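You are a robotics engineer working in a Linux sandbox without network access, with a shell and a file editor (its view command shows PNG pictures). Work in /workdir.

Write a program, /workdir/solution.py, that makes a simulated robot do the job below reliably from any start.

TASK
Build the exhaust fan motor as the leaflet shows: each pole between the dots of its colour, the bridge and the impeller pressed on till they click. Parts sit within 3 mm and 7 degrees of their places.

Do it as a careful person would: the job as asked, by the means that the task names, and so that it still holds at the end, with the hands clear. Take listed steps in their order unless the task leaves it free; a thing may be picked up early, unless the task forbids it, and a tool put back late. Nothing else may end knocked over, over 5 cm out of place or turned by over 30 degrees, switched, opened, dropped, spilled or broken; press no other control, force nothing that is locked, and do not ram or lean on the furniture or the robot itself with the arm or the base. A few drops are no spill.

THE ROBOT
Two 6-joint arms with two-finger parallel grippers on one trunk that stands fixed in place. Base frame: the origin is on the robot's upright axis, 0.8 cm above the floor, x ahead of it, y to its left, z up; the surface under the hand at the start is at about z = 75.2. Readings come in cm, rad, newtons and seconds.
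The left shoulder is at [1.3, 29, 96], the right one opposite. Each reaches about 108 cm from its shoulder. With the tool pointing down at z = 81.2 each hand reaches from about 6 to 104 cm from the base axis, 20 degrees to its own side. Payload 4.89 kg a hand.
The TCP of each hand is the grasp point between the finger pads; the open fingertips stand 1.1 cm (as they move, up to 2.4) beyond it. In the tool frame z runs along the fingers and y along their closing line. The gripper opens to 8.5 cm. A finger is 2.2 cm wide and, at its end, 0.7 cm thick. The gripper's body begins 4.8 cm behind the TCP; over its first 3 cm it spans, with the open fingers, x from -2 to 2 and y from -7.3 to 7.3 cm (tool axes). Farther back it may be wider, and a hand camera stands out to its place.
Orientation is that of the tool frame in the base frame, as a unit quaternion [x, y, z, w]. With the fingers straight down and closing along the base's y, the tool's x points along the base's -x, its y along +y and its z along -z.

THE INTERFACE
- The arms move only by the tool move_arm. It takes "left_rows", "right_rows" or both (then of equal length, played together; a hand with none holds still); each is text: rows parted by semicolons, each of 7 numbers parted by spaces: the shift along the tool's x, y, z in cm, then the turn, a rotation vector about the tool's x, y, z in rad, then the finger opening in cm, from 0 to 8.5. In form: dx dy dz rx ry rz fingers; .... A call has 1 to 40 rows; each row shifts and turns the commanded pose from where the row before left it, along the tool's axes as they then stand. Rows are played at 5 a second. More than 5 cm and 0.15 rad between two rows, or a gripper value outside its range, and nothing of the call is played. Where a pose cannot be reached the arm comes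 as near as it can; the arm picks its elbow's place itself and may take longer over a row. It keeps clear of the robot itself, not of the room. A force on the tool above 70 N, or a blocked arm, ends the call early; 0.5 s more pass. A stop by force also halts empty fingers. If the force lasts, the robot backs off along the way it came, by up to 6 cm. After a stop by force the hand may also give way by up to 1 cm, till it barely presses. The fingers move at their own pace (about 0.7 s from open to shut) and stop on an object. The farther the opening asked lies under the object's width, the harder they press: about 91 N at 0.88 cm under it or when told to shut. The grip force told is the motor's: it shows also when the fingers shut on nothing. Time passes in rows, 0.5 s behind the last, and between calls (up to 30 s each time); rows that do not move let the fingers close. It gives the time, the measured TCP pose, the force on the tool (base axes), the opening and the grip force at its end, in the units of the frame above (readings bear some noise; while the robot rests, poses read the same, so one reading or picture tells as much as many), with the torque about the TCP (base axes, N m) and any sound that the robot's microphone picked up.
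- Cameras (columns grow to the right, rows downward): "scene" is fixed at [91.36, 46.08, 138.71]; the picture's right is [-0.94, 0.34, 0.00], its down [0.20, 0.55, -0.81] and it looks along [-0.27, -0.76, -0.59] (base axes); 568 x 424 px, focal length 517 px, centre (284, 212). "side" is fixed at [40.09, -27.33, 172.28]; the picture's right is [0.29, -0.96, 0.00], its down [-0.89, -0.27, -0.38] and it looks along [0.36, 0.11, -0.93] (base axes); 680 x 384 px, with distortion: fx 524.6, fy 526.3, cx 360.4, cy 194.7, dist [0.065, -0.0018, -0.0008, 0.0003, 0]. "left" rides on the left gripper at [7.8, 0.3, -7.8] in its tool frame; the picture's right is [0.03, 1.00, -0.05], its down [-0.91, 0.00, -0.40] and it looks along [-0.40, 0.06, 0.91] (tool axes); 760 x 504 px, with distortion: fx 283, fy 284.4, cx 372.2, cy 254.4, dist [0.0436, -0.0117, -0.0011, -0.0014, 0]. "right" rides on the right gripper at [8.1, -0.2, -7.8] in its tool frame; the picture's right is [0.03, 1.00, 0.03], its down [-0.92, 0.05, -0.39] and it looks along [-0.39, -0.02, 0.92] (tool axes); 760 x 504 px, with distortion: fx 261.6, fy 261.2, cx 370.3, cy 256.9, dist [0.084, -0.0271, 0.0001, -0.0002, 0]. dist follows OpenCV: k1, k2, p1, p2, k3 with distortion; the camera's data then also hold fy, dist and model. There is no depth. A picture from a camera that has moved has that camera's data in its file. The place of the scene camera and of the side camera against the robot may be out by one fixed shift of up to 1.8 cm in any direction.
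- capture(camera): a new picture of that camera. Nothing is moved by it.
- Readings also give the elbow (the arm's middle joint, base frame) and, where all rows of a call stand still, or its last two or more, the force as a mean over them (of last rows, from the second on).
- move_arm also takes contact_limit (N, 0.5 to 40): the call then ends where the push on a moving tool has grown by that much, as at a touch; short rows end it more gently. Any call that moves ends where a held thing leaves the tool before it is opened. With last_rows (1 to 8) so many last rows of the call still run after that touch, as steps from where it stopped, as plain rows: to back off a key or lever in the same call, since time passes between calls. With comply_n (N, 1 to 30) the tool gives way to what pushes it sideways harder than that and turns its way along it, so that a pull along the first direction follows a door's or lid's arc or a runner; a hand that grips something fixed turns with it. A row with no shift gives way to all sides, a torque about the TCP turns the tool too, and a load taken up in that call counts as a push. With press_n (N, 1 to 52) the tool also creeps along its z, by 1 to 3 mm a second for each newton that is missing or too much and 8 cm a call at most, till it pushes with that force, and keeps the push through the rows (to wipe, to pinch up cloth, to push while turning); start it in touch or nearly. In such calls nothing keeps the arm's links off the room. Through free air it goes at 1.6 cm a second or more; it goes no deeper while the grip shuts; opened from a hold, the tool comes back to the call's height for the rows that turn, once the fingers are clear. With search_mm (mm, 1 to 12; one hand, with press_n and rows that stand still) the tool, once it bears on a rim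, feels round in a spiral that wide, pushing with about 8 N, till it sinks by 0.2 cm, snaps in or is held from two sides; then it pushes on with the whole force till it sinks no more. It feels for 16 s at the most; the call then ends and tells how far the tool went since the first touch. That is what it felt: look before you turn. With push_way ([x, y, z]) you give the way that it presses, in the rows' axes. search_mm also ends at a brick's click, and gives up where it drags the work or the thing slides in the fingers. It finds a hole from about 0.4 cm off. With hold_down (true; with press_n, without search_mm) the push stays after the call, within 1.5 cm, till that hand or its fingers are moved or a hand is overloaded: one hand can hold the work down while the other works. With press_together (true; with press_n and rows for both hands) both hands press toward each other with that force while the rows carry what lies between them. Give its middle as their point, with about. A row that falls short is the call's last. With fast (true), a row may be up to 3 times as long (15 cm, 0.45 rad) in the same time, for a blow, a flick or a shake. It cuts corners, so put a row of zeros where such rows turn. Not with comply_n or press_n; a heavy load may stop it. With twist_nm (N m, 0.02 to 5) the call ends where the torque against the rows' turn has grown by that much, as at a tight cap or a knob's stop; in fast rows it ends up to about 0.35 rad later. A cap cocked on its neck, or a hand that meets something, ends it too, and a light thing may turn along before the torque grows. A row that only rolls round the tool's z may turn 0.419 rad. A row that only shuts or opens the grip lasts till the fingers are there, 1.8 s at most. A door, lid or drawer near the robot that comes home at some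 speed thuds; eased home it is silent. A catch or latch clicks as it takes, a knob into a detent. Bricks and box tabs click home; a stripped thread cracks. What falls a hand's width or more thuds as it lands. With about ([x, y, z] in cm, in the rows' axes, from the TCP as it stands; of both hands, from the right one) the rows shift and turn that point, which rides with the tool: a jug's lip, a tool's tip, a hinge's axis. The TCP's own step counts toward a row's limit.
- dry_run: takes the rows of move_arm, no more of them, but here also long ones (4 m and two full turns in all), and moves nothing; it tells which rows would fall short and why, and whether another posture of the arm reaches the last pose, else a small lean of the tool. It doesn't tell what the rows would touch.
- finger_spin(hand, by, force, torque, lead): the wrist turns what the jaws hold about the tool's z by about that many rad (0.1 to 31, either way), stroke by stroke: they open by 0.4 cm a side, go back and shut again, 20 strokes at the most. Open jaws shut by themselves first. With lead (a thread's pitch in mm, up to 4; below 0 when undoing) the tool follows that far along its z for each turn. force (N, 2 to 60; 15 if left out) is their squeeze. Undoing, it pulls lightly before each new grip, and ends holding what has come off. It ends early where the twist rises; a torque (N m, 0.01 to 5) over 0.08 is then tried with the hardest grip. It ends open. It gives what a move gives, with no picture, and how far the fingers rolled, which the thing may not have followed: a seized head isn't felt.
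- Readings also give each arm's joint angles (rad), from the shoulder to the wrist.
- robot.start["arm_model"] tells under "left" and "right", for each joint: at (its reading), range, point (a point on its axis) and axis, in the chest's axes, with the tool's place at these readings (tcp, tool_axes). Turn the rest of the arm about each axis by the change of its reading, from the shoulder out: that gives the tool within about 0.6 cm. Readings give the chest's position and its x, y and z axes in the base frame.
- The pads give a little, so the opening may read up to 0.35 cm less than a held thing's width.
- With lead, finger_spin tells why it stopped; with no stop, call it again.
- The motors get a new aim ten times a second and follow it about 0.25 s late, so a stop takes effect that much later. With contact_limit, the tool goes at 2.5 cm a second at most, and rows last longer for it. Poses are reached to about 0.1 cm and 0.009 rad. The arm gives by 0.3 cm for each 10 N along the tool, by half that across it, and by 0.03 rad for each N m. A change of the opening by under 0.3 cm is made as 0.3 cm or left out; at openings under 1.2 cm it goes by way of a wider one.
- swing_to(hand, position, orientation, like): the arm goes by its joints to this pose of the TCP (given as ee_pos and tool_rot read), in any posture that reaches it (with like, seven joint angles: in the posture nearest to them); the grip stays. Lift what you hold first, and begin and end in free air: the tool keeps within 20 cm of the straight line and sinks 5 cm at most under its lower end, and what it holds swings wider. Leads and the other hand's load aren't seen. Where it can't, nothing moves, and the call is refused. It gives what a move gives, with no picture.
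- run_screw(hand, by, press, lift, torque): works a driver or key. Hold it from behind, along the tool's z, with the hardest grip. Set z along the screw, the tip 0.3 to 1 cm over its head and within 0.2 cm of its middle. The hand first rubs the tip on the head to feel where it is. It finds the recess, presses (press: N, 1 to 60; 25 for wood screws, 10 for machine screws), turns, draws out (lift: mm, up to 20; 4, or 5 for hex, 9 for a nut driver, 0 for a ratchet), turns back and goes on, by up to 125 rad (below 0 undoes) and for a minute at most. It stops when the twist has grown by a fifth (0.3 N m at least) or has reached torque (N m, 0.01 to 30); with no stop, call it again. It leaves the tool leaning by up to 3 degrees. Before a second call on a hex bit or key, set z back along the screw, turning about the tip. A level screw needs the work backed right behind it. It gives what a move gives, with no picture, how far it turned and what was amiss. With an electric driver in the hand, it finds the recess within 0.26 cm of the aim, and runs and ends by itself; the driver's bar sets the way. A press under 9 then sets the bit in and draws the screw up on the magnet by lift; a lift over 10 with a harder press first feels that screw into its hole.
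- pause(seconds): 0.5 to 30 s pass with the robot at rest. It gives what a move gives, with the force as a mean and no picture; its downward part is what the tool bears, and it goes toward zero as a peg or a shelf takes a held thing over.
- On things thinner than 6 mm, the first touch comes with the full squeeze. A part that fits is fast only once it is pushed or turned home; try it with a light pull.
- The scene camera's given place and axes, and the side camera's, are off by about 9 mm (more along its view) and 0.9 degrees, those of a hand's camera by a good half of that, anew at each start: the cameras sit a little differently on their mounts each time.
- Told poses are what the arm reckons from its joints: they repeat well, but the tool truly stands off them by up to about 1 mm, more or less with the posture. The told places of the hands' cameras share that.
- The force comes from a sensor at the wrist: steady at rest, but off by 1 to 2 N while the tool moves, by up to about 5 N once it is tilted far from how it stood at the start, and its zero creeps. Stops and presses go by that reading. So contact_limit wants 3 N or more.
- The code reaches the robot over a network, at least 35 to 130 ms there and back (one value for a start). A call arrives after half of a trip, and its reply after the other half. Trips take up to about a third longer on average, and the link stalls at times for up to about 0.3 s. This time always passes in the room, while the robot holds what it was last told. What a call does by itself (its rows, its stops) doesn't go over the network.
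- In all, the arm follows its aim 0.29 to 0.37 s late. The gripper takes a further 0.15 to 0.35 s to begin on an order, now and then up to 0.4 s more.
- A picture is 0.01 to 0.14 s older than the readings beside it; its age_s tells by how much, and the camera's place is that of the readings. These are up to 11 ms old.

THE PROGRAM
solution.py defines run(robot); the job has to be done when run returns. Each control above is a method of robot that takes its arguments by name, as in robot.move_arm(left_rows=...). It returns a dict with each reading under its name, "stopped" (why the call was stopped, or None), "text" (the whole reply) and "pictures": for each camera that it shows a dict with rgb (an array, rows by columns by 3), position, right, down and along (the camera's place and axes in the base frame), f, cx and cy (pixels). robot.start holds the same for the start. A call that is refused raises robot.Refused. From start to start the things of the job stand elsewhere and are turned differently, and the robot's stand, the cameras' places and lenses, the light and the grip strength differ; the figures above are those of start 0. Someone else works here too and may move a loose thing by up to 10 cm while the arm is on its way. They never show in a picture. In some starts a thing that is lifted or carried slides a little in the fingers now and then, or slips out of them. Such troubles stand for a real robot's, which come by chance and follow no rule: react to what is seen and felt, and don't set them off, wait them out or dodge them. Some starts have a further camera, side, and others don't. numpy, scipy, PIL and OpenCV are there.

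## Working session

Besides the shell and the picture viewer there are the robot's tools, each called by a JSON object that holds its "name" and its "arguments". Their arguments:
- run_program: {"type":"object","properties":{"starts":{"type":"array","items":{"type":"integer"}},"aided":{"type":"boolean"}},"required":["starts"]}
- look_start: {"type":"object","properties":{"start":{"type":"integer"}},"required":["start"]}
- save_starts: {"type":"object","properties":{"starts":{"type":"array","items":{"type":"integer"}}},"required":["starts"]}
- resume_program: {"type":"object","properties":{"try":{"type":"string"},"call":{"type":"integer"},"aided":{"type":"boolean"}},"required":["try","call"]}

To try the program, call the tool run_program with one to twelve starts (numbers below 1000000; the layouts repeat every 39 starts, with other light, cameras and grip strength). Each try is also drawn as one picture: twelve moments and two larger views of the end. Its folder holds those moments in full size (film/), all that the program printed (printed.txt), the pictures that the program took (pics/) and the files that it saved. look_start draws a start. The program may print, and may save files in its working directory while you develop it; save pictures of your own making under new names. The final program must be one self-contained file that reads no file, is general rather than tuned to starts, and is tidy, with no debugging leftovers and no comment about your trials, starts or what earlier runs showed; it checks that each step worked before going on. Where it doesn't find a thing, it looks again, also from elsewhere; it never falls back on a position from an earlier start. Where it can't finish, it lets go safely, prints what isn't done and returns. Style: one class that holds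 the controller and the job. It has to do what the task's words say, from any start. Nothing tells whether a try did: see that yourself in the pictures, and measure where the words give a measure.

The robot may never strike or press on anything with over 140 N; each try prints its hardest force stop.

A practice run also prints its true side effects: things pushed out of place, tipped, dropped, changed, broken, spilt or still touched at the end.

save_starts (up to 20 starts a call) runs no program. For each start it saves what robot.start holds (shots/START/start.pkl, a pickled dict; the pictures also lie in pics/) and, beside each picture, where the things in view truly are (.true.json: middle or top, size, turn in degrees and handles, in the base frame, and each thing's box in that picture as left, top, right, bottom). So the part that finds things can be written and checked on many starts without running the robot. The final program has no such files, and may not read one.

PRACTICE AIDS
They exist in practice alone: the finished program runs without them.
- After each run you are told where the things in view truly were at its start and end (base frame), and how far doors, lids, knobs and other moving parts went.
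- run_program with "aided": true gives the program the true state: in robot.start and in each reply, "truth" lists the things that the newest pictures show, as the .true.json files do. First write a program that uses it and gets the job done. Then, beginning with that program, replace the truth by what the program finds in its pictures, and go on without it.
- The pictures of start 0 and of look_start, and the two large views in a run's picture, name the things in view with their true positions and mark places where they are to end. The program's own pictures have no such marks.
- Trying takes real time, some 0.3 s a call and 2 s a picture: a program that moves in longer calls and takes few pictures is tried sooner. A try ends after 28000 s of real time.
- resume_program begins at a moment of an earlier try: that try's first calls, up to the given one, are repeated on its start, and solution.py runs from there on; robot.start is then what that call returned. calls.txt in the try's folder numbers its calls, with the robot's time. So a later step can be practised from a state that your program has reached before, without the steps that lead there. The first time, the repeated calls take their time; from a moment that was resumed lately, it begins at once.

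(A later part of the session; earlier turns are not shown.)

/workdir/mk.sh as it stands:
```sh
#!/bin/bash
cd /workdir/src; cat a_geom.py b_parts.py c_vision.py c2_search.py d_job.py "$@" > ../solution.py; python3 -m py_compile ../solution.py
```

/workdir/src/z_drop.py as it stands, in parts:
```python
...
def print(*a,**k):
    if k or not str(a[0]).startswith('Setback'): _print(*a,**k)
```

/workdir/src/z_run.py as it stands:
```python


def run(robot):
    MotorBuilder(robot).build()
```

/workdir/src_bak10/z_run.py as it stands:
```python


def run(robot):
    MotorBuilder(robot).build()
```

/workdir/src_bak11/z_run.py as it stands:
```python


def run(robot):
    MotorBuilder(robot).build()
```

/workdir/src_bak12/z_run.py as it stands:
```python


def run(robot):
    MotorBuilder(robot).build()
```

```bash
cd /workdir && ./mk.sh z_run.py && wc -l solution.py && python -c "import ast;ast.parse(open('solution.py').read());print('ok')" && cat solution.py | sed -n 1,420p
```

```text
1694 solution.py
ok
"""Builds the exhaust fan motor with the right arm and its hand camera.

Lengths are in cm, angles in rad and poses are 4 x 4 matrices. The parts are
drawn at their nominal size; the kit's true scale is measured on the frame.
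"""
from collections import Counter
from itertools import product
from types import SimpleNamespace as Record

import cv2
import numpy as np
from scipy import ndimage
from scipy.optimize import least_squares
from scipy.spatial import ConvexHull
from scipy.spatial.transform import Rotation

PI = np.pi
X, Y, Z = np.eye(3)


# ------------------------------------------------------------------ poses

def shift(*xyz):
    pose = np.eye(4)
    pose[:3, 3] = np.ravel(xyz)
    return pose


def turn(rotvec):
    pose = np.eye(4)
    pose[:3, :3] = cv2.Rodrigues(np.array(rotvec, float))[0]
    return pose


def nudge(six):
    return shift(six[:3]) @ turn(six[3:6])


def inverse(pose):
    back = np.eye(4)
    back[:3, :3] = pose[:3, :3].T
    back[:3, 3] = -pose[:3, :3].T @ pose[:3, 3]
    return back


def rotvec(pose):
    return Rotation.from_matrix(pose[:3, :3]).as_rotvec()


def moved(pose, points):
    return np.asarray(points) @ pose[:3, :3].T + pose[:3, 3]


def norm(vectors):
    return np.linalg.norm(vectors, axis=-1)


def unit(vectors):
    return vectors / np.maximum(norm(vectors), 1e-9)[..., None]


def axes(y, z, origin=(0, 0, 0)):
    """The pose with this z axis and a y axis as near to y as may be."""
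    z = unit(np.array(z, float))
    x = unit(np.cross(y, z))
    pose = shift(origin)
    pose[:3, :3] = np.c_[x, np.cross(z, x), z]
    return pose


def stack(rotations, places):
    """Many poses at once, from their rotation matrices and their origins."""
    poses = np.tile(np.eye(4), (len(places), 1, 1))
    poses[:, :3, :3], poses[:, :3, 3] = rotations, places
    return poses


def grid(*ranges):
    return np.stack(np.meshgrid(*ranges, indexing='ij'), -1).reshape(-1, len(ranges))


DOWN = axes(Y, -Z)


# ----------------------------------------------------------------- shapes

def rectangle(x0, x1, y0, y1):
    return np.array([[x0, y0], [x1, y0], [x1, y1], [x0, y1]], float)


def circle(radius, x=0., y=0., count=24):
    angle = np.arange(count) * 2 * PI / count
    return np.c_[x + radius * np.cos(angle), y + radius * np.sin(angle)]


def level(outline, z):
    return np.c_[outline, np.full(len(outline), z)]


def line(corners, closed=False, pitch=.2):
    """Edge points along a chain of corners, each with its tangent."""
    corners = np.array(corners, float)
    ends = np.roll(corners, -1, 0) if closed else corners[1:]
    rows = []
    for a, b in zip(corners, ends):
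        count = max(1, round(norm(b - a) / pitch))
        rows += [np.r_[a + (b - a) * (i + .5) / count, unit(b - a)] for i in range(count)]
    return [('edges', np.array(rows))]


def ring(radius, z, x=0., y=0., pitch=.2):
    count = max(12, round(2 * PI * radius / pitch))
    return line(level(circle(radius / np.cos(PI / count), x, y, count), z), True, 9.)


def solid(corners, colour=None, pitch=.45):
    """A convex body: its corners, and points with normals all over its skin."""
    hull = ConvexHull(corners)
    triangles = corners[hull.simplices]
    area = norm(np.cross(triangles[:, 1] - triangles[:, 0], triangles[:, 2] - triangles[:, 0])) / 2
    count = int(area.sum() / pitch ** 2) + 1
    face = np.searchsorted(np.cumsum(area), (np.arange(count) + .5) / count * area.sum())
    a, b = (np.arange(count)[:, None] * [.7549, .5698] % 1).T
    share = np.c_[1 - a ** .5, a ** .5 * (1 - b), a ** .5 * b]
    skin = np.c_[np.einsum('nk,nkd->nd', share, triangles[face]), hull.equations[face, :3]]
    return [('solid', corners), ('skin', skin)] + ([(colour, skin)] if colour else [])


def prism(outline, z0, z1, colour=None, pitch=.45):
    return solid(np.r_[level(outline, z0), level(outline, z1)], colour, pitch)


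def wire(outline, z0, z1, pitch=.2):
    pieces = line(level(outline, z0), True, pitch) + line(level(outline, z1), True, pitch)
    for x, y in outline:
        pieces += line([[x, y, z0], [x, y, z1]], False, pitch)
    return pieces


def block(outline, z0, z1, colour=None, pitch=.2):
    return prism(outline, z0, z1, colour) + wire(outline, z0, z1, pitch)


def rod(radius, z0, z1, x=0., y=0., colour=None):
    """An upright cylinder; its two flanks are edges that depend on the view."""
    heights = np.arange(z0 + .1, z1, .2)
    flanks = np.array([[x, y, z, 0, 0, radius] for z in heights])
    return prism(circle(radius, x, y, 16), z0, z1, colour) + [('flanks', flanks)]


def put(pose, pieces):
    """The pieces, brought to the pose."""
    def carried(rows):
        points = moved(pose, rows[:, :3])
        return np.c_[points, rows[:, 3:] @ pose[:3, :3].T] if rows.shape[1] > 3 else points

    return [(kind, carried(rows)) for kind, rows in pieces]


def shape(pieces, scale=1.):
    """A body from its pieces: edges to match in pictures, convex solids, and points on its skin by paint."""
    def gather(wanted, width):
        rows = np.vstack([np.zeros((0, width))] + [rows for kind, rows in pieces if kind == wanted])
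        rows[:, :6 if wanted == 'flanks' else 3] *= scale
        return rows

    solids = []
    for corners in (rows * scale for kind, rows in pieces if kind == 'solid'):
        middle = (corners.min(0) + corners.max(0)) / 2
        planes = np.unique(ConvexHull(corners).equations.round(5) + 0., axis=0)
        solids.append(Record(planes=planes, corners=corners, middle=middle, radius=norm(corners - middle).max()))
    colours = {kind for kind, _ in pieces} - {'edges', 'flanks', 'solid', 'skin'}
    return Record(edges=gather('edges', 6), flanks=gather('flanks', 6), solids=solids, corners=gather('solid', 3),
                  skin=gather('skin', 6)[:, :3], paint={colour: gather(colour, 6) for colour in sorted(colours)})


def surface(body, pose):
    return moved(pose, np.r_[body.skin, body.edges[:, :3]])


def hidden(body, points, eye, slack=.02):
    """Which points the body hides from the eye; all in the body's own axes."""
    result = np.zeros(len(points), bool)
    rays = unit(points - eye)
    for piece in body.solids:
        reach = piece.middle - eye
        near = np.flatnonzero(reach @ reach - (rays @ reach) ** 2 < (piece.radius - 2 * min(slack, 0)) ** 2)
        if len(near):
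            normals = piece.planes[:, :3]
            rate = (eye - points[near]) @ normals.T + 1e-12
            cut = -(points[near] @ normals.T + piece.planes[:, 3] + slack) / rate
            enter = np.where(rate < 0, cut, 0).max(1)
            leave = np.where(rate > 0, cut, 1).min(1)
            result[near[enter < leave]] = True
    return result


def gaps(body, points, far=3.):
    """How far each point is from the body (below 0: inside it), up to far."""
    result, squares = np.full(len(points), far), np.einsum('nk,nk->n', points, points)
    for piece in body.solids:
        bound = (piece.radius + far) ** 2 - piece.middle @ piece.middle
        near = np.flatnonzero(squares - points @ (2 * piece.middle) < bound)
        if len(near):
            result[near] = np.minimum(result[near], (piece.planes[:, :3] @ points[near].T + piece.planes[:, 3:]).max(0))
    return result


def gap(body, points, far=3.):
    return gaps(body, points, far).min(initial=far)


def outline(body, eye):
    """The body's edge points, with tangents, that an eye in its own axes sees."""
    middle, axis, radius = body.flanks[:, :3], unit(body.flanks[:, 3:]), norm(body.flanks[:, 3:])[:, None]
    across = np.cross(axis, eye - middle)
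    lean = np.minimum(radius / np.maximum(norm(across), 1e-6)[:, None], 1.)
    toward, across = unit(np.cross(across, axis)) * lean, unit(across) * np.sqrt(1 - lean ** 2)
    edges = np.vstack([body.edges] + [np.c_[middle + radius * (toward + side * across), axis] for side in (1, -1)])
    return edges[~hidden(body, edges[:, :3], eye)]


# ------------------------------------------------- the kit and the station
# The station's axes: origin under the frame's middle on the board's top, x toward the leaflet, y to the left.

RIM, FLOOR, POST_TOP, POST_OFFSET, BOARD_THICKNESS, RAIL = 4., 1.2, 6.6, 7.8, .9, .8
SLOTS = [turn(Z * (PI / 4 + k * PI / 2)) for k in range(4)]
POCKETS = [turn(Z * k * PI / 2) for k in range(4)]
BLADES = [turn(Z * k * 2 * PI / 5) for k in range(5)]
SPOKES = level(circle(1.)[:12], 0)
DOTS = np.vstack([moved(slot, [[5.7, -2.2, RIM], [5.7, 2.2, RIM]]) for slot in SLOTS])
BOARD = rectangle(-9.2, 15.8, -25, 25)
WALL = -28.5


def frame_pieces():
    side = line(level([[4.8, -4.8], [4.8, -.55], [5.95, -.97], [5.95, .97], [4.8, .55], [4.8, 4.8]], RIM), pitch=.25)
    side += line(level([[6.6, -5.6], [6.6, 5.6], [5.6, 6.6]], RIM), pitch=.4)
    side += prism(rectangle(5.95, 6.6, -2, 2), FLOOR, RIM)
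    half = np.array([[4.8, .55], [6.6, 1.2], [6.6, 5.6], [6.1, 6.1], [4.8, 4.8]])
    for sign in (1, -1):
        side += ring(.505, RIM + .01, 5.7, sign * 2.2) + prism(half * [1, sign], FLOOR, RIM, pitch=.6)
    collar = rectangle(3.25, 6.15, -.55, .55)
    pocket = line(level(rectangle(3.55, 5.85, -.24, .24), 2.4), True, .4) + line(level(collar, 2.4), True, .4)
    pocket += prism(collar, FLOOR, 2.4)
    pieces = ring(1.16, 1.85) + ring(9., 1., pitch=.6)
    pieces += prism(circle(8.9), 0, FLOOR - .15, pitch=.7) + prism(circle(1.15), 1, 1.85)
    for slot, place in zip(SLOTS, POCKETS):
        pieces += put(slot, side) + put(place, pocket)
    for y in (-POST_OFFSET, POST_OFFSET):
        pieces += rod(.6, RIM, POST_TOP, 0, y) + ring(.6, POST_TOP, 0, y) + rod(.3, POST_TOP, 7.5, 0, y)
    return pieces


def pole_pieces(colour):
    pieces = block(np.array([[.89, -.43], [2.2, -.9], [2.2, .9], [.89, .43]]), .8, 2.8, 'steel')
    across = np.linspace(-1.38, 1.38, 8)
    shoe = np.r_[[[-.89, -1.38]], np.c_[np.sqrt(2.35 ** 2 - across ** 2) - 3.7, across], [[-.89, 1.38]]]
    pieces += line(level(shoe, .8)) + line(level(shoe, 2.8))
    coil = np.r_[grid([-.6, .6], [-1.32, 1.32], [.48, 3.52]), grid([-.6, .6], [-1., 1.], [.17, 3.83])]
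    pieces += solid(coil, 'copper')
    pieces += [('flanks', grid([-.5, -.38, -.26, .26, .38, .5], [-1, 1], [.5, 3.5], [.37], [0], [0]))]
    for sign in (1, -1):
        pieces += block(rectangle(sign * .71, sign * .89, -1.49, 1.49), 0, 4, colour)
        pieces += line([[-1.8, sign * 1.38, .8], [-1.8, sign * 1.38, 2.8]])
        pieces += prism(np.array([[-.89, 0], [-1.25, 0], [-1.77, 1.38], [-.89, 1.38]]) * [1, sign], .8, 2.8, 'steel')
        for x in (-.12, .12):
            pieces += line([[x, sign * 1.42, .7], [x, sign * 1.42, 3.3]], pitch=.3)
            pieces += line([[x, -.9, 2 + sign * 1.96], [x, .9, 2 + sign * 1.96]], pitch=.3)
    return pieces


def separator_pieces():
    return block(rectangle(-1.1, 1.1, -.19, .19), 0, 5, 'cream', .15)


def rotor_pieces():
    pieces = rod(.5, 0, 1.3) + rod(2.19, 1.35, 3.35, colour='steel') + rod(.495, 3.35, 7.85) + rod(.345, 7.85, 9.7)
    return pieces + ring(.5, 0) + ring(2.19, 1.35) + ring(2.17, 3.35) + ring(.5, 3.4) + ring(.5, 7.85) + ring(.3, 9.72)


def bridge_pieces():
    pieces = wire(rectangle(-1.29, 1.29, -8.8, 8.8), 0, .58, .25) + rod(1.24, .58, 1.55, colour='brass')
    for y in (-8.8, -4.4, 0, 4.4):
        pieces += prism(rectangle(-1.29, 1.29, max(y - .1, -8.8), y + 4.4), 0, .58, 'slate')
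    pieces += ring(1.24, .58) + ring(1.24, 1.55) + ring(.55, 1.57) + ring(.55, 0)
    for y, z in grid([-POST_OFFSET, POST_OFFSET], [0, .58]):
        pieces += ring(.35, z, 0, y, .12)
    return pieces


def impeller_pieces():
    edge = np.array([[1.7, .66, .73], [2.6, 1.28, .69], [3.6, 1.96, .63], [4.5, 2.21, .55],
                     [5.15, 2.04, .45], [5.76, 1.68, .35], [5.98, .8, .17]])
    upper, lower = edge + .9 * Z, edge * [1, -1, -1] + .9 * Z
    blade = line(np.r_[upper, lower[::-1]], pitch=.3)
    for span in (slice(0, 2), slice(1, 4), slice(3, 7)):
        sheet = np.r_[upper[span], lower[span]]
        blade += solid(np.r_[sheet + .02 * Z, sheet - .02 * Z], 'green', .55)
    pieces = rod(1.7, 0, 2.76, colour='green') + ring(1.7, 0) + ring(1.71, 1.86) + ring(1.7, 2.76)
    for way in BLADES:
        pieces += put(way, blade)
    return pieces


def span(low, high):
    return np.linspace(low, high, round((high - low) / .1) + 1)


def pinch(axis, width, spots, face, cost=0., squeeze=.55):
    """A way to hold a part: the closing line, spots for the pads' ends and the face that the pads should cover."""
    return Record(axis=np.array(axis, float), width=width, spots=np.array(spots, float), face=face,
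                  cost=cost, squeeze=squeeze)


def make_kind(name, pieces, scale, balance, ups, folds, seats, entry, grips,
              twins=(), ways_up=(), slants=(), round_seat=False, clicks=None):
    """A kind of part, at the kit's scale.

    balance: its balance point
    ups: the axes that may point up at rest
    folds: how often it repeats round its z (0: it is round)
    seats: its poses in the frame
    entry: how far above a seat it first meets the work
    twins: turns after which it looks much the same
    ways_up: turns after which it is the same
    slants: directions that may point up when it is let go, for it to lie down right side up
    clicks: the spot on which the fingertips press it home
    """
    def scaled(poses):
        return [shift((scale - 1) * pose[:3, 3]) @ pose for pose in poses]

    for way in grips:
        way.width, way.spots, way.face = way.width * scale, way.spots * scale, way.face * scale
    body, balance = shape(pieces, scale), np.array(balance) * scale
    return Record(name=name, body=body, balance=balance, ups=ups, folds=folds, grips=grips, slants=slants,
                  seats=scaled(seats), twins=scaled(twins), ways_up=[np.eye(4), *scaled(ways_up)],
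                  entry=entry * scale, round_seat=round_seat, clicks=clicks, radius=norm(body.corners - balance).max(),
                  paint=next(each for each in PAINTS if each in body.paint), aspects=aspects(body, balance))


def flip(axis, height):
    return shift(height * Z) @ turn(PI * axis) @ shift(-height * Z)


def pole_kind(colour, scale):
    cheek = grid([0], span(-1.5, 1.5), span(2.9, 4))
    grips = [pinch(X, 1.8, [[0, 0, 3.]], cheek),
             pinch(X, 1.8, grid([0], [-.8, .8], [4.1]), cheek, 1.),
             pinch(Y, 3., grid([0], [0], [2.9, 2., 1.1]), grid(span(-.9, .9), [0], span(0, 4)), .2),
             pinch(Z, 4., [[0, 0, 2.]], grid(span(-.9, .9), span(-1.5, 1.5), [2]), 2.),
             pinch(X, 3.55, [[.42, 0, 1.6]], grid([0], span(-.9, .9), span(.8, 2.8)), 3.)]
    return make_kind(f'{colour} pole', pole_pieces(colour), scale, balance=[.1, 0, 1.9], ups=[Z, Y, -Y, X, -X, -Z],
                     folds=1, seats=[slot @ shift(3.7, 0, FLOOR) for slot in SLOTS], entry=2.3, grips=grips,
                     twins=[flip(axis, 2) for axis in (X, Y, Z)])


def separator_kind(scale):
    face = grid(span(-1.1, 1.1), [0], span(0, 5))
    grips = [pinch(Y, .4, grid([0], [0], [3.9, 1.1]), face),
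             pinch(Y, .4, grid([-.3, .3], [0], [.6, 2.5, 4.4]), face, 3.),
             pinch(X, 2.2, grid([0], [0], [3.9, 4.5, 1.1, .5]), grid([0], span(-.2, .2), span(0, 5)), 1.5, .45),
             pinch(Z, 5., grid([0, -.6, .6], [0], [2.5]), grid(span(-1.1, 1.1), span(-.2, .2), [2.5]), 3., .45)]
    return make_kind('separator', separator_pieces(), scale, balance=[0, 0, 2.5], ups=[Z, Y, X], folds=2,
                     seats=[pocket @ shift(4.7, 0, FLOOR) for pocket in POCKETS], entry=1.2, grips=grips,
                     ways_up=[flip(X, 2.5)])


def rotor_kind(scale):
    grips = [pinch(axis, 1., [[0, 0, 5.4]], grid([0], [0], span(3.5, 7.8)), 0, .9) for axis in SPOKES]
    return make_kind('rotor', rotor_pieces(), scale, balance=[0, 0, 2.7], ups=[Z, X], folds=0,
                     seats=[shift(.6 * Z)], entry=2.1, grips=grips, round_seat=True)


def bridge_kind(scale):
    grips = [pinch(X, 2.6, [[0, 0, -.1]], grid([0], span(-2, 2), span(0, .6)), 0, .9),
             pinch(Y, 2.5, [[0, 0, .75]], grid([0], [0], span(.6, 1.6)), 3., .9),
             pinch(Z, .6, grid([-.3, .3], [-2.8, 2.8], [.3]), grid(span(-1.3, 1.3), span(-5, 5), [.3]), 3.),
             pinch(X, 2.6, grid([0], [-6.8, 6.8], [.3]), grid([0], span(-8.8, 8.8), span(0, .6)), 6., .9)]
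    return make_kind('bridge', bridge_pieces(), scale, balance=[0, 0, .4], ups=[Z, X, -Z], folds=2,
                     seats=[shift(POST_TOP * Z)], entry=3.8, grips=grips, slants=unit(grid([0], [3, -3], [1])),
                     clicks=[0, 2.8, .58])


def impeller_kind(scale):
    tips, chord = [[4.6, 0, 1.8], [4., 0, 1.3]], grid([4.5], [0], span(.3, 1.5))
    grips = [pinch(axis, 3.4, [[0, 0, 1.9]], grid([0], [0], span(0, 2.8)), 0, .7) for axis in SPOKES]
    grips += [pinch(moved(blade, Y), 4.4, moved(blade, tips), moved(blade, chord), 5., .7) for blade in BLADES]
    return make_kind('impeller', impeller_pieces(), scale, balance=[0, 0, 1.2], ups=[Z, -Z], folds=5,
                     seats=[turn(-PI / 2 * Z) @ shift(8.5 * Z)], entry=1.9, grips=grips, round_seat=True,
                     slants=[moved(blade, unit(3 * X + Z)) for blade in BLADES], clicks=[0, 0, 2.76])


def make_kinds(scale):
    kinds = [pole_kind('red', scale), pole_kind('blue', scale), separator_kind(scale), rotor_kind(scale),
             bridge_kind(scale), impeller_kind(scale)]
    return {kind.name: kind for kind in kinds}


def holder_pieces():
    """The wooden holders on the board, and the board's sides."""
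    pieces = prism(circle(2., -4.8, -15.5), 0, 1.3) + wire(BOARD, -.6, -.15, .4)
    for y in (11.4, 15., 18.6, 22.2):
        pieces += block(rectangle(10.6, 13.8, y - .67, y + .67), 0, 1., pitch=.3)
    for y in (-7., 3.):
        pieces += block(rectangle(12.1, 15.3, y - .4, y + .4), 0, .78, pitch=.3)
    return pieces


def room_shape(scale):
    """Board, bench, wall, leaflet and the space taken by the neighbouring machine."""
    leaflet = np.r_[grid([17.7, 60], [-26, 18], [-1]), grid([36.5, 60], [-26, 18], [30])]
    boxes = [(BOARD * scale, -20, 0), (rectangle(-45, 60, -40, 90), -20, -BOARD_THICKNESS * scale),
             (rectangle(-90, 60, -60, WALL), -20, 120),
             (rectangle(-8, 0, 28.5, 90), -20, 4), (rectangle(0, 60, 30.3, 90), -20, 4),
             (rectangle(-2, 60, 34.5, 90), -20, 16), (rectangle(14, 60, 32, 90), -20, 26)]
    return shape([('solid', leaflet)] + [('solid', np.r_[level(plan, z0), level(plan, z1)]) for plan, z0, z1 in boxes])


def fingertip(opening):
```

{"name": "run_program", "arguments": {"starts": [217,220,221,223,225,227], "aided": false}}

```text
start 217: the program ran to its end; ended at 521 s after 248 calls; force stops 0; side effects: none; picture: runs/027_start217/film.png
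truly, at the start (base frame, cm): red wound pole middle [60.5, -13.1, 79.6], turned 90.0 degrees; fibre separator middle [78.3, -9.5, 80.1], turned -178.0 degrees; blue wound pole middle [68.5, -16.5, 79.6], turned 58.0 degrees; fibre separator middle [78.6, -13.1, 80.1], turned -176.0 degrees; red wound pole middle [62.1, -19.1, 79.6], turned -110.0 degrees; fibre separator middle [79.0, -18.1, 80.1], turned -168.0 degrees; blue wound pole middle [68.6, -10.8, 79.6], turned -41.0 degrees; fibre separator middle [78.3, -22.2, 80.1], turned -172.0 degrees; cage rotor middle [52.2, -38.4, 81.6], turned 5.0 degrees; bearing bridge middle [81.7, -34.0, 79.2], turned -86.0 degrees; green impeller middle [75.7, -50.7, 79.1], turned -176.0 degrees; small green screwdriver middle [54.7, 18.0, 77.4], turned 50.0 degrees; right start button middle [59.9, 3.0, 77.6], slid to -0.0 (shut 0.0, open 0.4); right emergency stop head middle [62.7, 0.4, 79.0], turned to -0.0 degrees (shut 0.0, open 45.0); right emergency stop middle [62.7, 0.4, 78.6], slid to -0.0 (shut 0.0, open 0.5); right pause button middle [59.9, -2.8, 77.6], slid to -0.0 (shut 0.0, open 0.4)
truly, at the end (base frame, cm): red wound pole middle [64.5, -30.4, 80.8], turned 140.0 degrees; fibre separator middle [72.5, -32.7, 81.3], turned -176.0 degrees; blue wound pole middle [70.5, -29.8, 80.8], turned 49.0 degrees; fibre separator middle [62.9, -33.4, 81.3], turned -176.0 degrees; red wound pole middle [70.9, -35.8, 80.8], turned -41.0 degrees; fibre separator middle [68.0, -37.9, 81.3], turned 94.0 degrees; blue wound pole middle [65.0, -36.3, 80.8], turned -130.0 degrees; fibre separator middle [67.3, -28.3, 81.3], turned -86.0 degrees; cage rotor middle [67.7, -33.0, 83.1], turned 12.0 degrees; bearing bridge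 middle [67.7, -33.1, 85.1], turned -86.0 degrees; green impeller middle [67.7, -33.2, 87.7], turned -86.0 degrees; motor frame middle [67.7, -33.1, 81.4], turned -86.0 degrees; exhaust fan board middle [70.9, -32.8, 77.8], turned -86.0 degrees; right pause button middle [59.9, -2.8, 77.6], slid to -0.0 (shut 0.0, open 0.4); right emergency stop head middle [62.7, 0.4, 79.0], turned to -0.0 degrees (shut 0.0, open 45.0); right emergency stop middle [62.7, 0.4, 78.6], slid to -0.0 (shut 0.0, open 0.5)
truly, parts that move: right start button slides from 0 (shut) to 4 (open) mm: -0 at the start, -0 to -0 on the way, -0 at the end; right emergency stop head turns from 0 (shut) to 45 (open) degrees: -0 at the start, -0 to -0 on the way, -0 at the end; right emergency stop slides from 0 (shut) to 5 (open) mm: -0 at the start, -0 to -0 on the way, -0 at the end; right pause button slides from 0 (shut) to 4 (open) mm: -0 at the start, -0 to -0 on the way, -0 at the end
Setback: the separator does not sit right.
The motor is built.

start 220: the program ran to its end; ended at 527 s after 232 calls; force stops 0; side effects: none; picture: runs/027_start220/film.png
truly, at the start (base frame, cm): red wound pole middle [56.4, -11.5, 78.1], turned -107.0 degrees; fibre separator middle [77.4, -10.6, 78.6], turned 171.0 degrees; blue wound pole middle [57.1, -18.4, 78.1], turned -57.0 degrees; fibre separator middle [76.6, -14.0, 78.6], turned -167.0 degrees; red wound pole middle [66.2, -11.4, 78.1], turned 140.0 degrees; fibre separator middle [73.8, -17.9, 78.6], turned -175.0 degrees; blue wound pole middle [64.8, -18.0, 78.1], turned 112.0 degrees; fibre separator middle [73.5, -21.2, 78.6], turned -17.0 degrees; cage rotor middle [49.3, -47.9, 80.1], turned 142.0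 degrees; bearing bridge middle [76.5, -36.5, 77.7], turned -92.0 degrees; green impeller middle [68.6, -52.4, 77.6], turned 178.0 degrees; right pause button middle [58.5, -2.9, 76.1], slid to -0.0 (shut 0.0, open 0.4); right emergency stop head middle [61.5, 0.0, 77.5], turned to -0.0 degrees (shut 0.0, open 45.0); right emergency stop middle [61.5, 0.0, 77.1], slid to -0.0 (shut 0.0, open 0.5); right start button middle [59.1, 2.8, 76.1], slid to -0.0 (shut 0.0, open 0.4); small green screwdriver middle [55.4, 14.9, 75.9], turned 73.0 degrees
truly, at the end (base frame, cm): red wound pole middle [65.6, -37.0, 79.3], turned -47.0 degrees; fibre separator middle [62.8, -29.1, 79.8], turned -92.0 degrees; blue wound pole middle [59.6, -36.8, 79.3], turned -137.0 degrees; fibre separator middle [62.4, -38.7, 79.8], turned 88.0 degrees; red wound pole middle [59.8, -30.8, 79.3], turned 133.0 degrees; fibre separator middle [67.5, -34.0, 79.8], turned 178.0 degrees; blue wound pole middle [65.8, -31.0, 79.3], turned 43.0 degrees; fibre separator middle [57.8, -33.7, 79.8], turned -2.0 degrees; cage rotor middle [62.6, -33.9, 81.6], turned 163.0 degrees; bearing bridge middle [62.6, -33.9, 83.6], turned -92.0 degrees; green impeller middle [62.6, -34.1, 86.3], turned -92.0 degrees; motor frame middle [62.6, -33.9, 79.9], turned -92.0 degrees; exhaust fan board middle [65.9, -34.0, 76.3], turned -92.0 degrees; right pause button middle [58.5, -2.9, 76.1], slid to -0.0 (shut 0.0, open 0.4); right emergency stop head middle [61.5, 0.0, 77.5], turned to -0.0 degrees (shut 0.0, open 45.0); right emergency stop middle [61.5, 0.0, 77.1], slid to -0.0 (shut 0.0, open 0.5)
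truly, parts that move: right pause button slides from 0 (shut) to 4 (open) mm: -0 at the start, -0 to -0 on the way, -0 at the end; right emergency stop head turns from 0 (shut) to 45 (open) degrees: -0 at the start, -0 to -0 on the way, -0 at the end; right emergency stop slides from 0 (shut) to 5 (open) mm: -0 at the start, -0 to -0 on the way, -0 at the end; right start button slides from 0 (shut) to 4 (open) mm: -0 at the start, -0 to -0 on the way, -0 at the end
The motor is built.

start 221: the program ran to its end; ended at 539 s after 229 calls; force stops 0; side effects: none; picture: runs/027_start221/film.png
truly, at the start (base frame, cm): red wound pole middle [79.4, -23.7, 79.1], turned 53.0 degrees; fibre separator middle [86.8, -14.5, 79.7], turned -173.0 degrees; blue wound pole middle [69.8, -24.3, 79.1], turned -55.0 degrees; fibre separator middle [87.4, -16.3, 79.7], turned -161.0 degrees; red wound pole middle [69.7, -16.3, 79.1], turned -61.0 degrees; fibre separator middle [87.4, -20.4, 79.7], turned 175.0 degrees; blue wound pole middle [76.3, -19.4, 79.1], turned -135.0 degrees; fibre separator middle [86.6, -28.1, 79.7], turned -169.0 degrees; cage rotor middle [67.3, -54.3, 81.2], turned -70.0 degrees; bearing bridge middle [90.5, -39.4, 78.7], turned -85.0 degrees; green impeller middle [84.7, -56.3, 78.6], turned -175.0 degrees; small green screwdriver middle [66.8, 10.4, 76.9], turned 75.0 degrees; right start button middle [68.2, -2.6, 77.2], slid to -0.0 (shut 0.0, open 0.4); right emergency stop head middle [70.9, -5.1, 78.5], turned to -0.0 degrees (shut 0.0, open 45.0); right emergency stop middle [70.9, -5.1, 78.1], slid to -0.0 (shut 0.0, open 0.5); wound stator middle [73.4, 29.4, 90.3], turned 136.0 degrees
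truly, at the end (base frame, cm): red wound pole middle [73.1, -35.8, 80.4], turned 140.0 degrees; fibre separator middle [71.5, -39.0, 80.9], turned -175.0 degrees; blue wound pole middle [73.6, -41.9, 80.4], turned -130.0 degrees; fibre separator middle [81.2, -38.1, 80.9], turned -175.0 degrees; red wound pole middle [79.6, -41.4, 80.4], turned -40.0 degrees; fibre separator middle [75.9, -33.8, 80.9], turned 95.0 degrees; blue wound pole middle [79.1, -35.3, 80.4], turned 50.0 degrees; fibre separator middle [76.8, -43.4, 80.9], turned 95.0 degrees; cage rotor middle [76.4, -38.6, 82.7], turned -37.0 degrees; bearing bridge middle [76.3, -38.6, 84.7], turned -85.0 degrees; green impeller middle [76.4, -38.7, 87.4], turned -85.0 degrees; motor frame middle [76.3, -38.6, 81.0], turned -85.0 degrees; exhaust fan board middle [79.6, -38.3, 77.3], turned -85.0 degrees; right pause button middle [68.2, -8.4, 77.2], slid to -0.0 (shut 0.0, open 0.4); right emergency stop head middle [70.9, -5.1, 78.5], turned to -0.0 degrees (shut 0.0, open 45.0); wound stator middle [73.4, 29.4, 90.3], turned 136.0 degrees
truly, parts that move: right start button slides from 0 (shut) to 4 (open) mm: -0 at the start, -0 to -0 on the way, -0 at the end; right emergency stop head turns from 0 (shut) to 45 (open) degrees: -0 at the start, -0 to -0 on the way, -0 at the end; right emergency stop slides from 0 (shut) to 5 (open) mm: -0 at the start, -0 to -0 on the way, -0 at the end; right pause button slides from 0 (shut) to 4 (open) mm: -0 at the start, -0 to -0 on the way, -0 at the end
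The motor is built.

start 223: the program ran to its end; ended at 578 s after 260 calls; force stops 0; side effects: none; picture: runs/027_start223/film.png
truly, at the start (base frame, cm): red wound pole middle [70.4, -21.1, 79.0], turned -91.0 degrees; fibre separator middle [77.5, -12.2, 79.5], turned 165.0 degrees; blue wound pole middle [59.4, -23.6, 79.0], turned 65.0 degrees; fibre separator middle [78.9, -16.1, 79.5], turned 166.0 degrees; red wound pole middle [62.8, -12.5, 79.0], turned -3.0 degrees; fibre separator middle [77.9, -20.0, 79.5], turned 165.0 degrees; blue wound pole middle [68.1, -14.4, 79.0], turned -46.0 degrees; fibre separator middle [78.3, -23.5, 79.5], turned 165.0 degrees; cage rotor middle [51.3, -50.6, 81.0], turned 109.0 degrees; bearing bridge middle [78.7, -38.7, 78.5], turned -94.0 degrees; green impeller middle [70.3, -54.3, 78.4], turned 176.0 degrees; right emergency stop head middle [65.0, -1.8, 78.4], turned to -0.0 degrees (shut 0.0, open 45.0); right emergency stop middle [65.0, -1.8, 78.0], slid to -0.0 (shut 0.0, open 0.5); right start button middle [62.7, 1.2, 77.0], slid to -0.0 (shut 0.0, open 0.4); right pause button middle [61.8, -4.5, 77.0], slid to -0.0 (shut 0.0, open 0.4); small green screwdriver middle [60.6, 12.4, 76.7], turned 78.0 degrees
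truly, at the end (base frame, cm): red wound pole middle [67.7, -38.8, 80.2], turned -49.0 degrees; fibre separator middle [69.8, -36.0, 80.7], turned 176.0 degrees; blue wound pole middle [68.2, -32.8, 80.2], turned 41.0 degrees; fibre separator middle [65.4, -30.8, 80.7], turned -94.0 degrees; red wound pole middle [62.2, -32.4, 80.2], turned 131.0 degrees; fibre separator middle [60.2, -35.3, 80.7], turned 176.0 degrees; blue wound pole middle [61.8, -38.4, 80.2], turned -139.0 degrees; fibre separator middle [64.7, -40.4, 80.7], turned 86.0 degrees; cage rotor middle [65.0, -35.7, 82.5], turned -168.0 degrees; bearing bridge middle [65.0, -35.6, 84.5], turned -94.0 degrees; green impeller middle [65.0, -35.8, 87.2], turned -94.0 degrees; motor frame middle [65.0, -35.6, 80.8], turned -94.0 degrees; exhaust fan board middle [68.2, -35.8, 77.2], turned -94.0 degrees; small green screwdriver middle [60.6, 12.4, 76.7], turned 78.0 degrees; right pause button middle [61.8, -4.5, 77.0], slid to -0.0 (shut 0.0, open 0.4); wound stator middle [73.0, 31.9, 90.1], turned 127.0 degrees
truly, parts that move: right emergency stop head turns from 0 (shut) to 45 (open) degrees: -0 at the start, -0 to -0 on the way, -0 at the end; right emergency stop slides from 0 (shut) to 5 (open) mm: -0 at the start, -0 to -0 on the way, -0 at the end; right start button slides from 0 (shut) to 4 (open) mm: -0 at the start, -0 to -0 on the way, -0 at the end; right pause button slides from 0 (shut) to 4 (open) mm: -0 at the start, -0 to -0 on the way, -0 at the end
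Setback: the separator is no longer where it was.
Setback: the impeller has been moved.
The motor is built.

start 225: the program ran to its end; ended at 638 s after 291 calls; force stops 0; side effects: none; picture: runs/027_start225/film.png
truly, at the start (base frame, cm): red wound pole middle [73.8, -17.4, 79.6], turned 144.0 degrees; fibre separator middle [89.6, -13.9, 80.1], turned -172.0 degrees; blue wound pole middle [79.0, -17.5, 79.6], turned 102.0 degrees; fibre separator middle [89.0, -18.4, 80.1], turned -164.0 degrees; red wound pole middle [73.9, -26.5, 79.6], turned 28.0 degrees; fibre separator middle [91.4, -21.5, 80.1], turned 172.0 degrees; blue wound pole middle [79.9, -24.3, 79.6], turned -111.0 degrees; fibre separator middle [92.8, -25.1, 80.1], turned -174.0 degrees; cage rotor middle [67.5, -55.7, 81.6], turned -47.0 degrees; bearing bridge middle [94.1, -40.4, 79.1], turned -88.0 degrees; green impeller middle [87.4, -57.2, 79.0], turned -178.0 degrees; motor frame middle [79.8, -38.9, 81.4], turned -88.0 degrees; exhaust fan board middle [83.2, -38.8, 77.7], turned -88.0 degrees; left pause button middle [71.8, 50.8, 77.6], slid to -0.0 (shut 0.0, open 0.4); left start button middle [72.1, 45.0, 77.6], slid to -0.0 (shut 0.0, open 0.4)
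truly, at the end (base frame, cm): red wound pole middle [76.8, -36.0, 80.8], turned 138.0 degrees; fibre separator middle [80.1, -43.8, 81.3], turned 92.0 degrees; blue wound pole middle [82.8, -35.8, 80.8], turned 47.0 degrees; fibre separator middle [84.8, -38.7, 81.3], turned -178.0 degrees; red wound pole middle [83.1, -41.8, 80.8], turned -43.0 degrees; fibre separator middle [75.0, -39.1, 81.3], turned -178.0 degrees; blue wound pole middle [76.9, -42.0, 80.8], turned -133.0 degrees; fibre separator middle [79.7, -34.0, 81.3], turned 92.0 degrees; cage rotor middle [79.9, -38.9, 83.1], turned -10.0 degrees; bearing bridge middle [79.9, -38.9, 85.2], turned -88.0 degrees; green impeller middle [79.9, -39.1, 87.9], turned -88.0 degrees; motor frame middle [79.9, -38.9, 81.4], turned -88.0 degrees; exhaust fan board middle [83.2, -38.8, 77.7], turned -88.0 degrees; right pause button middle [73.3, -8.4, 77.6], slid to -0.0 (shut 0.0, open 0.4); right emergency stop head middle [76.2, -5.3, 79.0], turned to -0.0 degrees (shut 0.0, open 45.0); right emergency stop middle [76.2, -5.3, 78.5], slid to -0.0 (shut 0.0, open 0.5)
truly, parts that move: left pause button slides from 0 (shut) to 4 (open) mm: -0 at the start, -0 to -0 on the way, -0 at the end; left start button slides from 0 (shut) to 4 (open) mm: -0 at the start, -0 to -0 on the way, -0 at the end; right pause button slides from 0 (shut) to 4 (open) mm: -0 at the start, -0 to -0 on the way, -0 at the end; right emergency stop head turns from 0 (shut) to 45 (open) degrees: -0 at the start, -0 to -0 on the way, -0 at the end; right emergency stop slides from 0 (shut) to 5 (open) mm: -0 at the start, -0 to -0 on the way, -0 at the end; right start button slides from 0 (shut) to 4 (open) mm: -0 at the start, -0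 to -0 on the way, -0 at the end
Setback: the red pole slipped out of the fingers.
Setback: the separator slipped out of the fingers.
Setback: the separator slipped out of the fingers.
The motor is built.

start 227: the program ran to its end; ended at 506 s after 228 calls; force stops 0; side effects: none; picture: runs/027_start227/film.png
truly, at the start (base frame, cm): red wound pole middle [72.8, -20.8, 78.6], turned -66.0 degrees; fibre separator middle [86.0, -10.2, 79.1], turned 165.0 degrees; blue wound pole middle [64.5, -22.7, 78.6], turned -130.0 degrees; fibre separator middle [84.1, -13.3, 79.1], turned 170.0 degrees; red wound pole middle [73.2, -13.6, 78.6], turned 71.0 degrees; fibre separator middle [85.3, -17.9, 79.1], turned 170.0 degrees; blue wound pole middle [67.4, -11.8, 78.6], turned -116.0 degrees; fibre separator middle [85.4, -21.1, 79.1], turned 160.0 degrees; cage rotor middle [57.4, -39.3, 80.6], turned 105.0 degrees; bearing bridge middle [85.0, -36.4, 78.2], turned -93.0 degrees; green impeller middle [77.0, -52.2, 78.1], turned 177.0 degrees; small green screwdriver middle [67.7, 12.8, 82.1], turned -9.0 degrees; right emergency stop head middle [70.4, 0.1, 78.0], turned to -0.0 degrees (shut 0.0, open 45.0); right start button middle [68.0, 3.0, 76.6], slid to -0.0 (shut 0.0, open 0.4); right emergency stop middle [70.4, 0.1, 77.6], slid to -0.0 (shut 0.0, open 0.5); right pause button middle [67.3, -2.7, 76.6], slid to -0.0 (shut 0.0, open 0.4)
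truly, at the end (base frame, cm): red wound pole middle [74.0, -36.9, 79.8], turned -47.0 degrees; fibre separator middle [71.4, -29.0, 80.3], turned -93.0 degrees; blue wound pole middle [74.3, -30.8, 79.8], turned 43.0 degrees; fibre separator middle [71.0, -38.5, 80.3], turned 87.0 degrees; red wound pole middle [68.4, -30.6, 79.8], turned 132.0 degrees; fibre separator middle [66.4, -33.5, 80.3], turned 177.0 degrees; blue wound pole middle [68.1, -36.6, 79.8], turned -137.0 degrees; fibre separator middle [76.0, -34.0, 80.3], turned 177.0 degrees; cage rotor middle [71.2, -33.7, 82.1], turned 163.0 degrees; bearing bridge middle [71.2, -33.7, 84.1], turned -93.0 degrees; green impeller middle [71.2, -33.9, 86.8], turned -92.0 degrees; motor frame middle [71.2, -33.7, 80.4], turned -93.0 degrees; exhaust fan board middle [74.5, -33.9, 76.8], turned -93.0 degrees; right pause button middle [67.3, -2.7, 76.6], slid to -0.0 (shut 0.0, open 0.4); right emergency stop head middle [70.4, 0.1, 78.0], turned to -0.0 degrees (shut 0.0, open 45.0); right emergency stop middle [70.4, 0.1, 77.6], slid to -0.0 (shut 0.0, open 0.5)
truly, parts that move: right emergency stop head turns from 0 (shut) to 45 (open) degrees: -0 at the start, -0 to -0 on the way, -0 at the end; right start button slides from 0 (shut) to 4 (open) mm: -0 at the start, -0 to -0 on the way, -0 at the end; right emergency stop slides from 0 (shut) to 5 (open) mm: -0 at the start, -0 to -0 on the way, -0 at the end; right pause button slides from 0 (shut) to 4 (open) mm: -0 at the start, -0 to -0 on the way, -0 at the end
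The motor is built.
```

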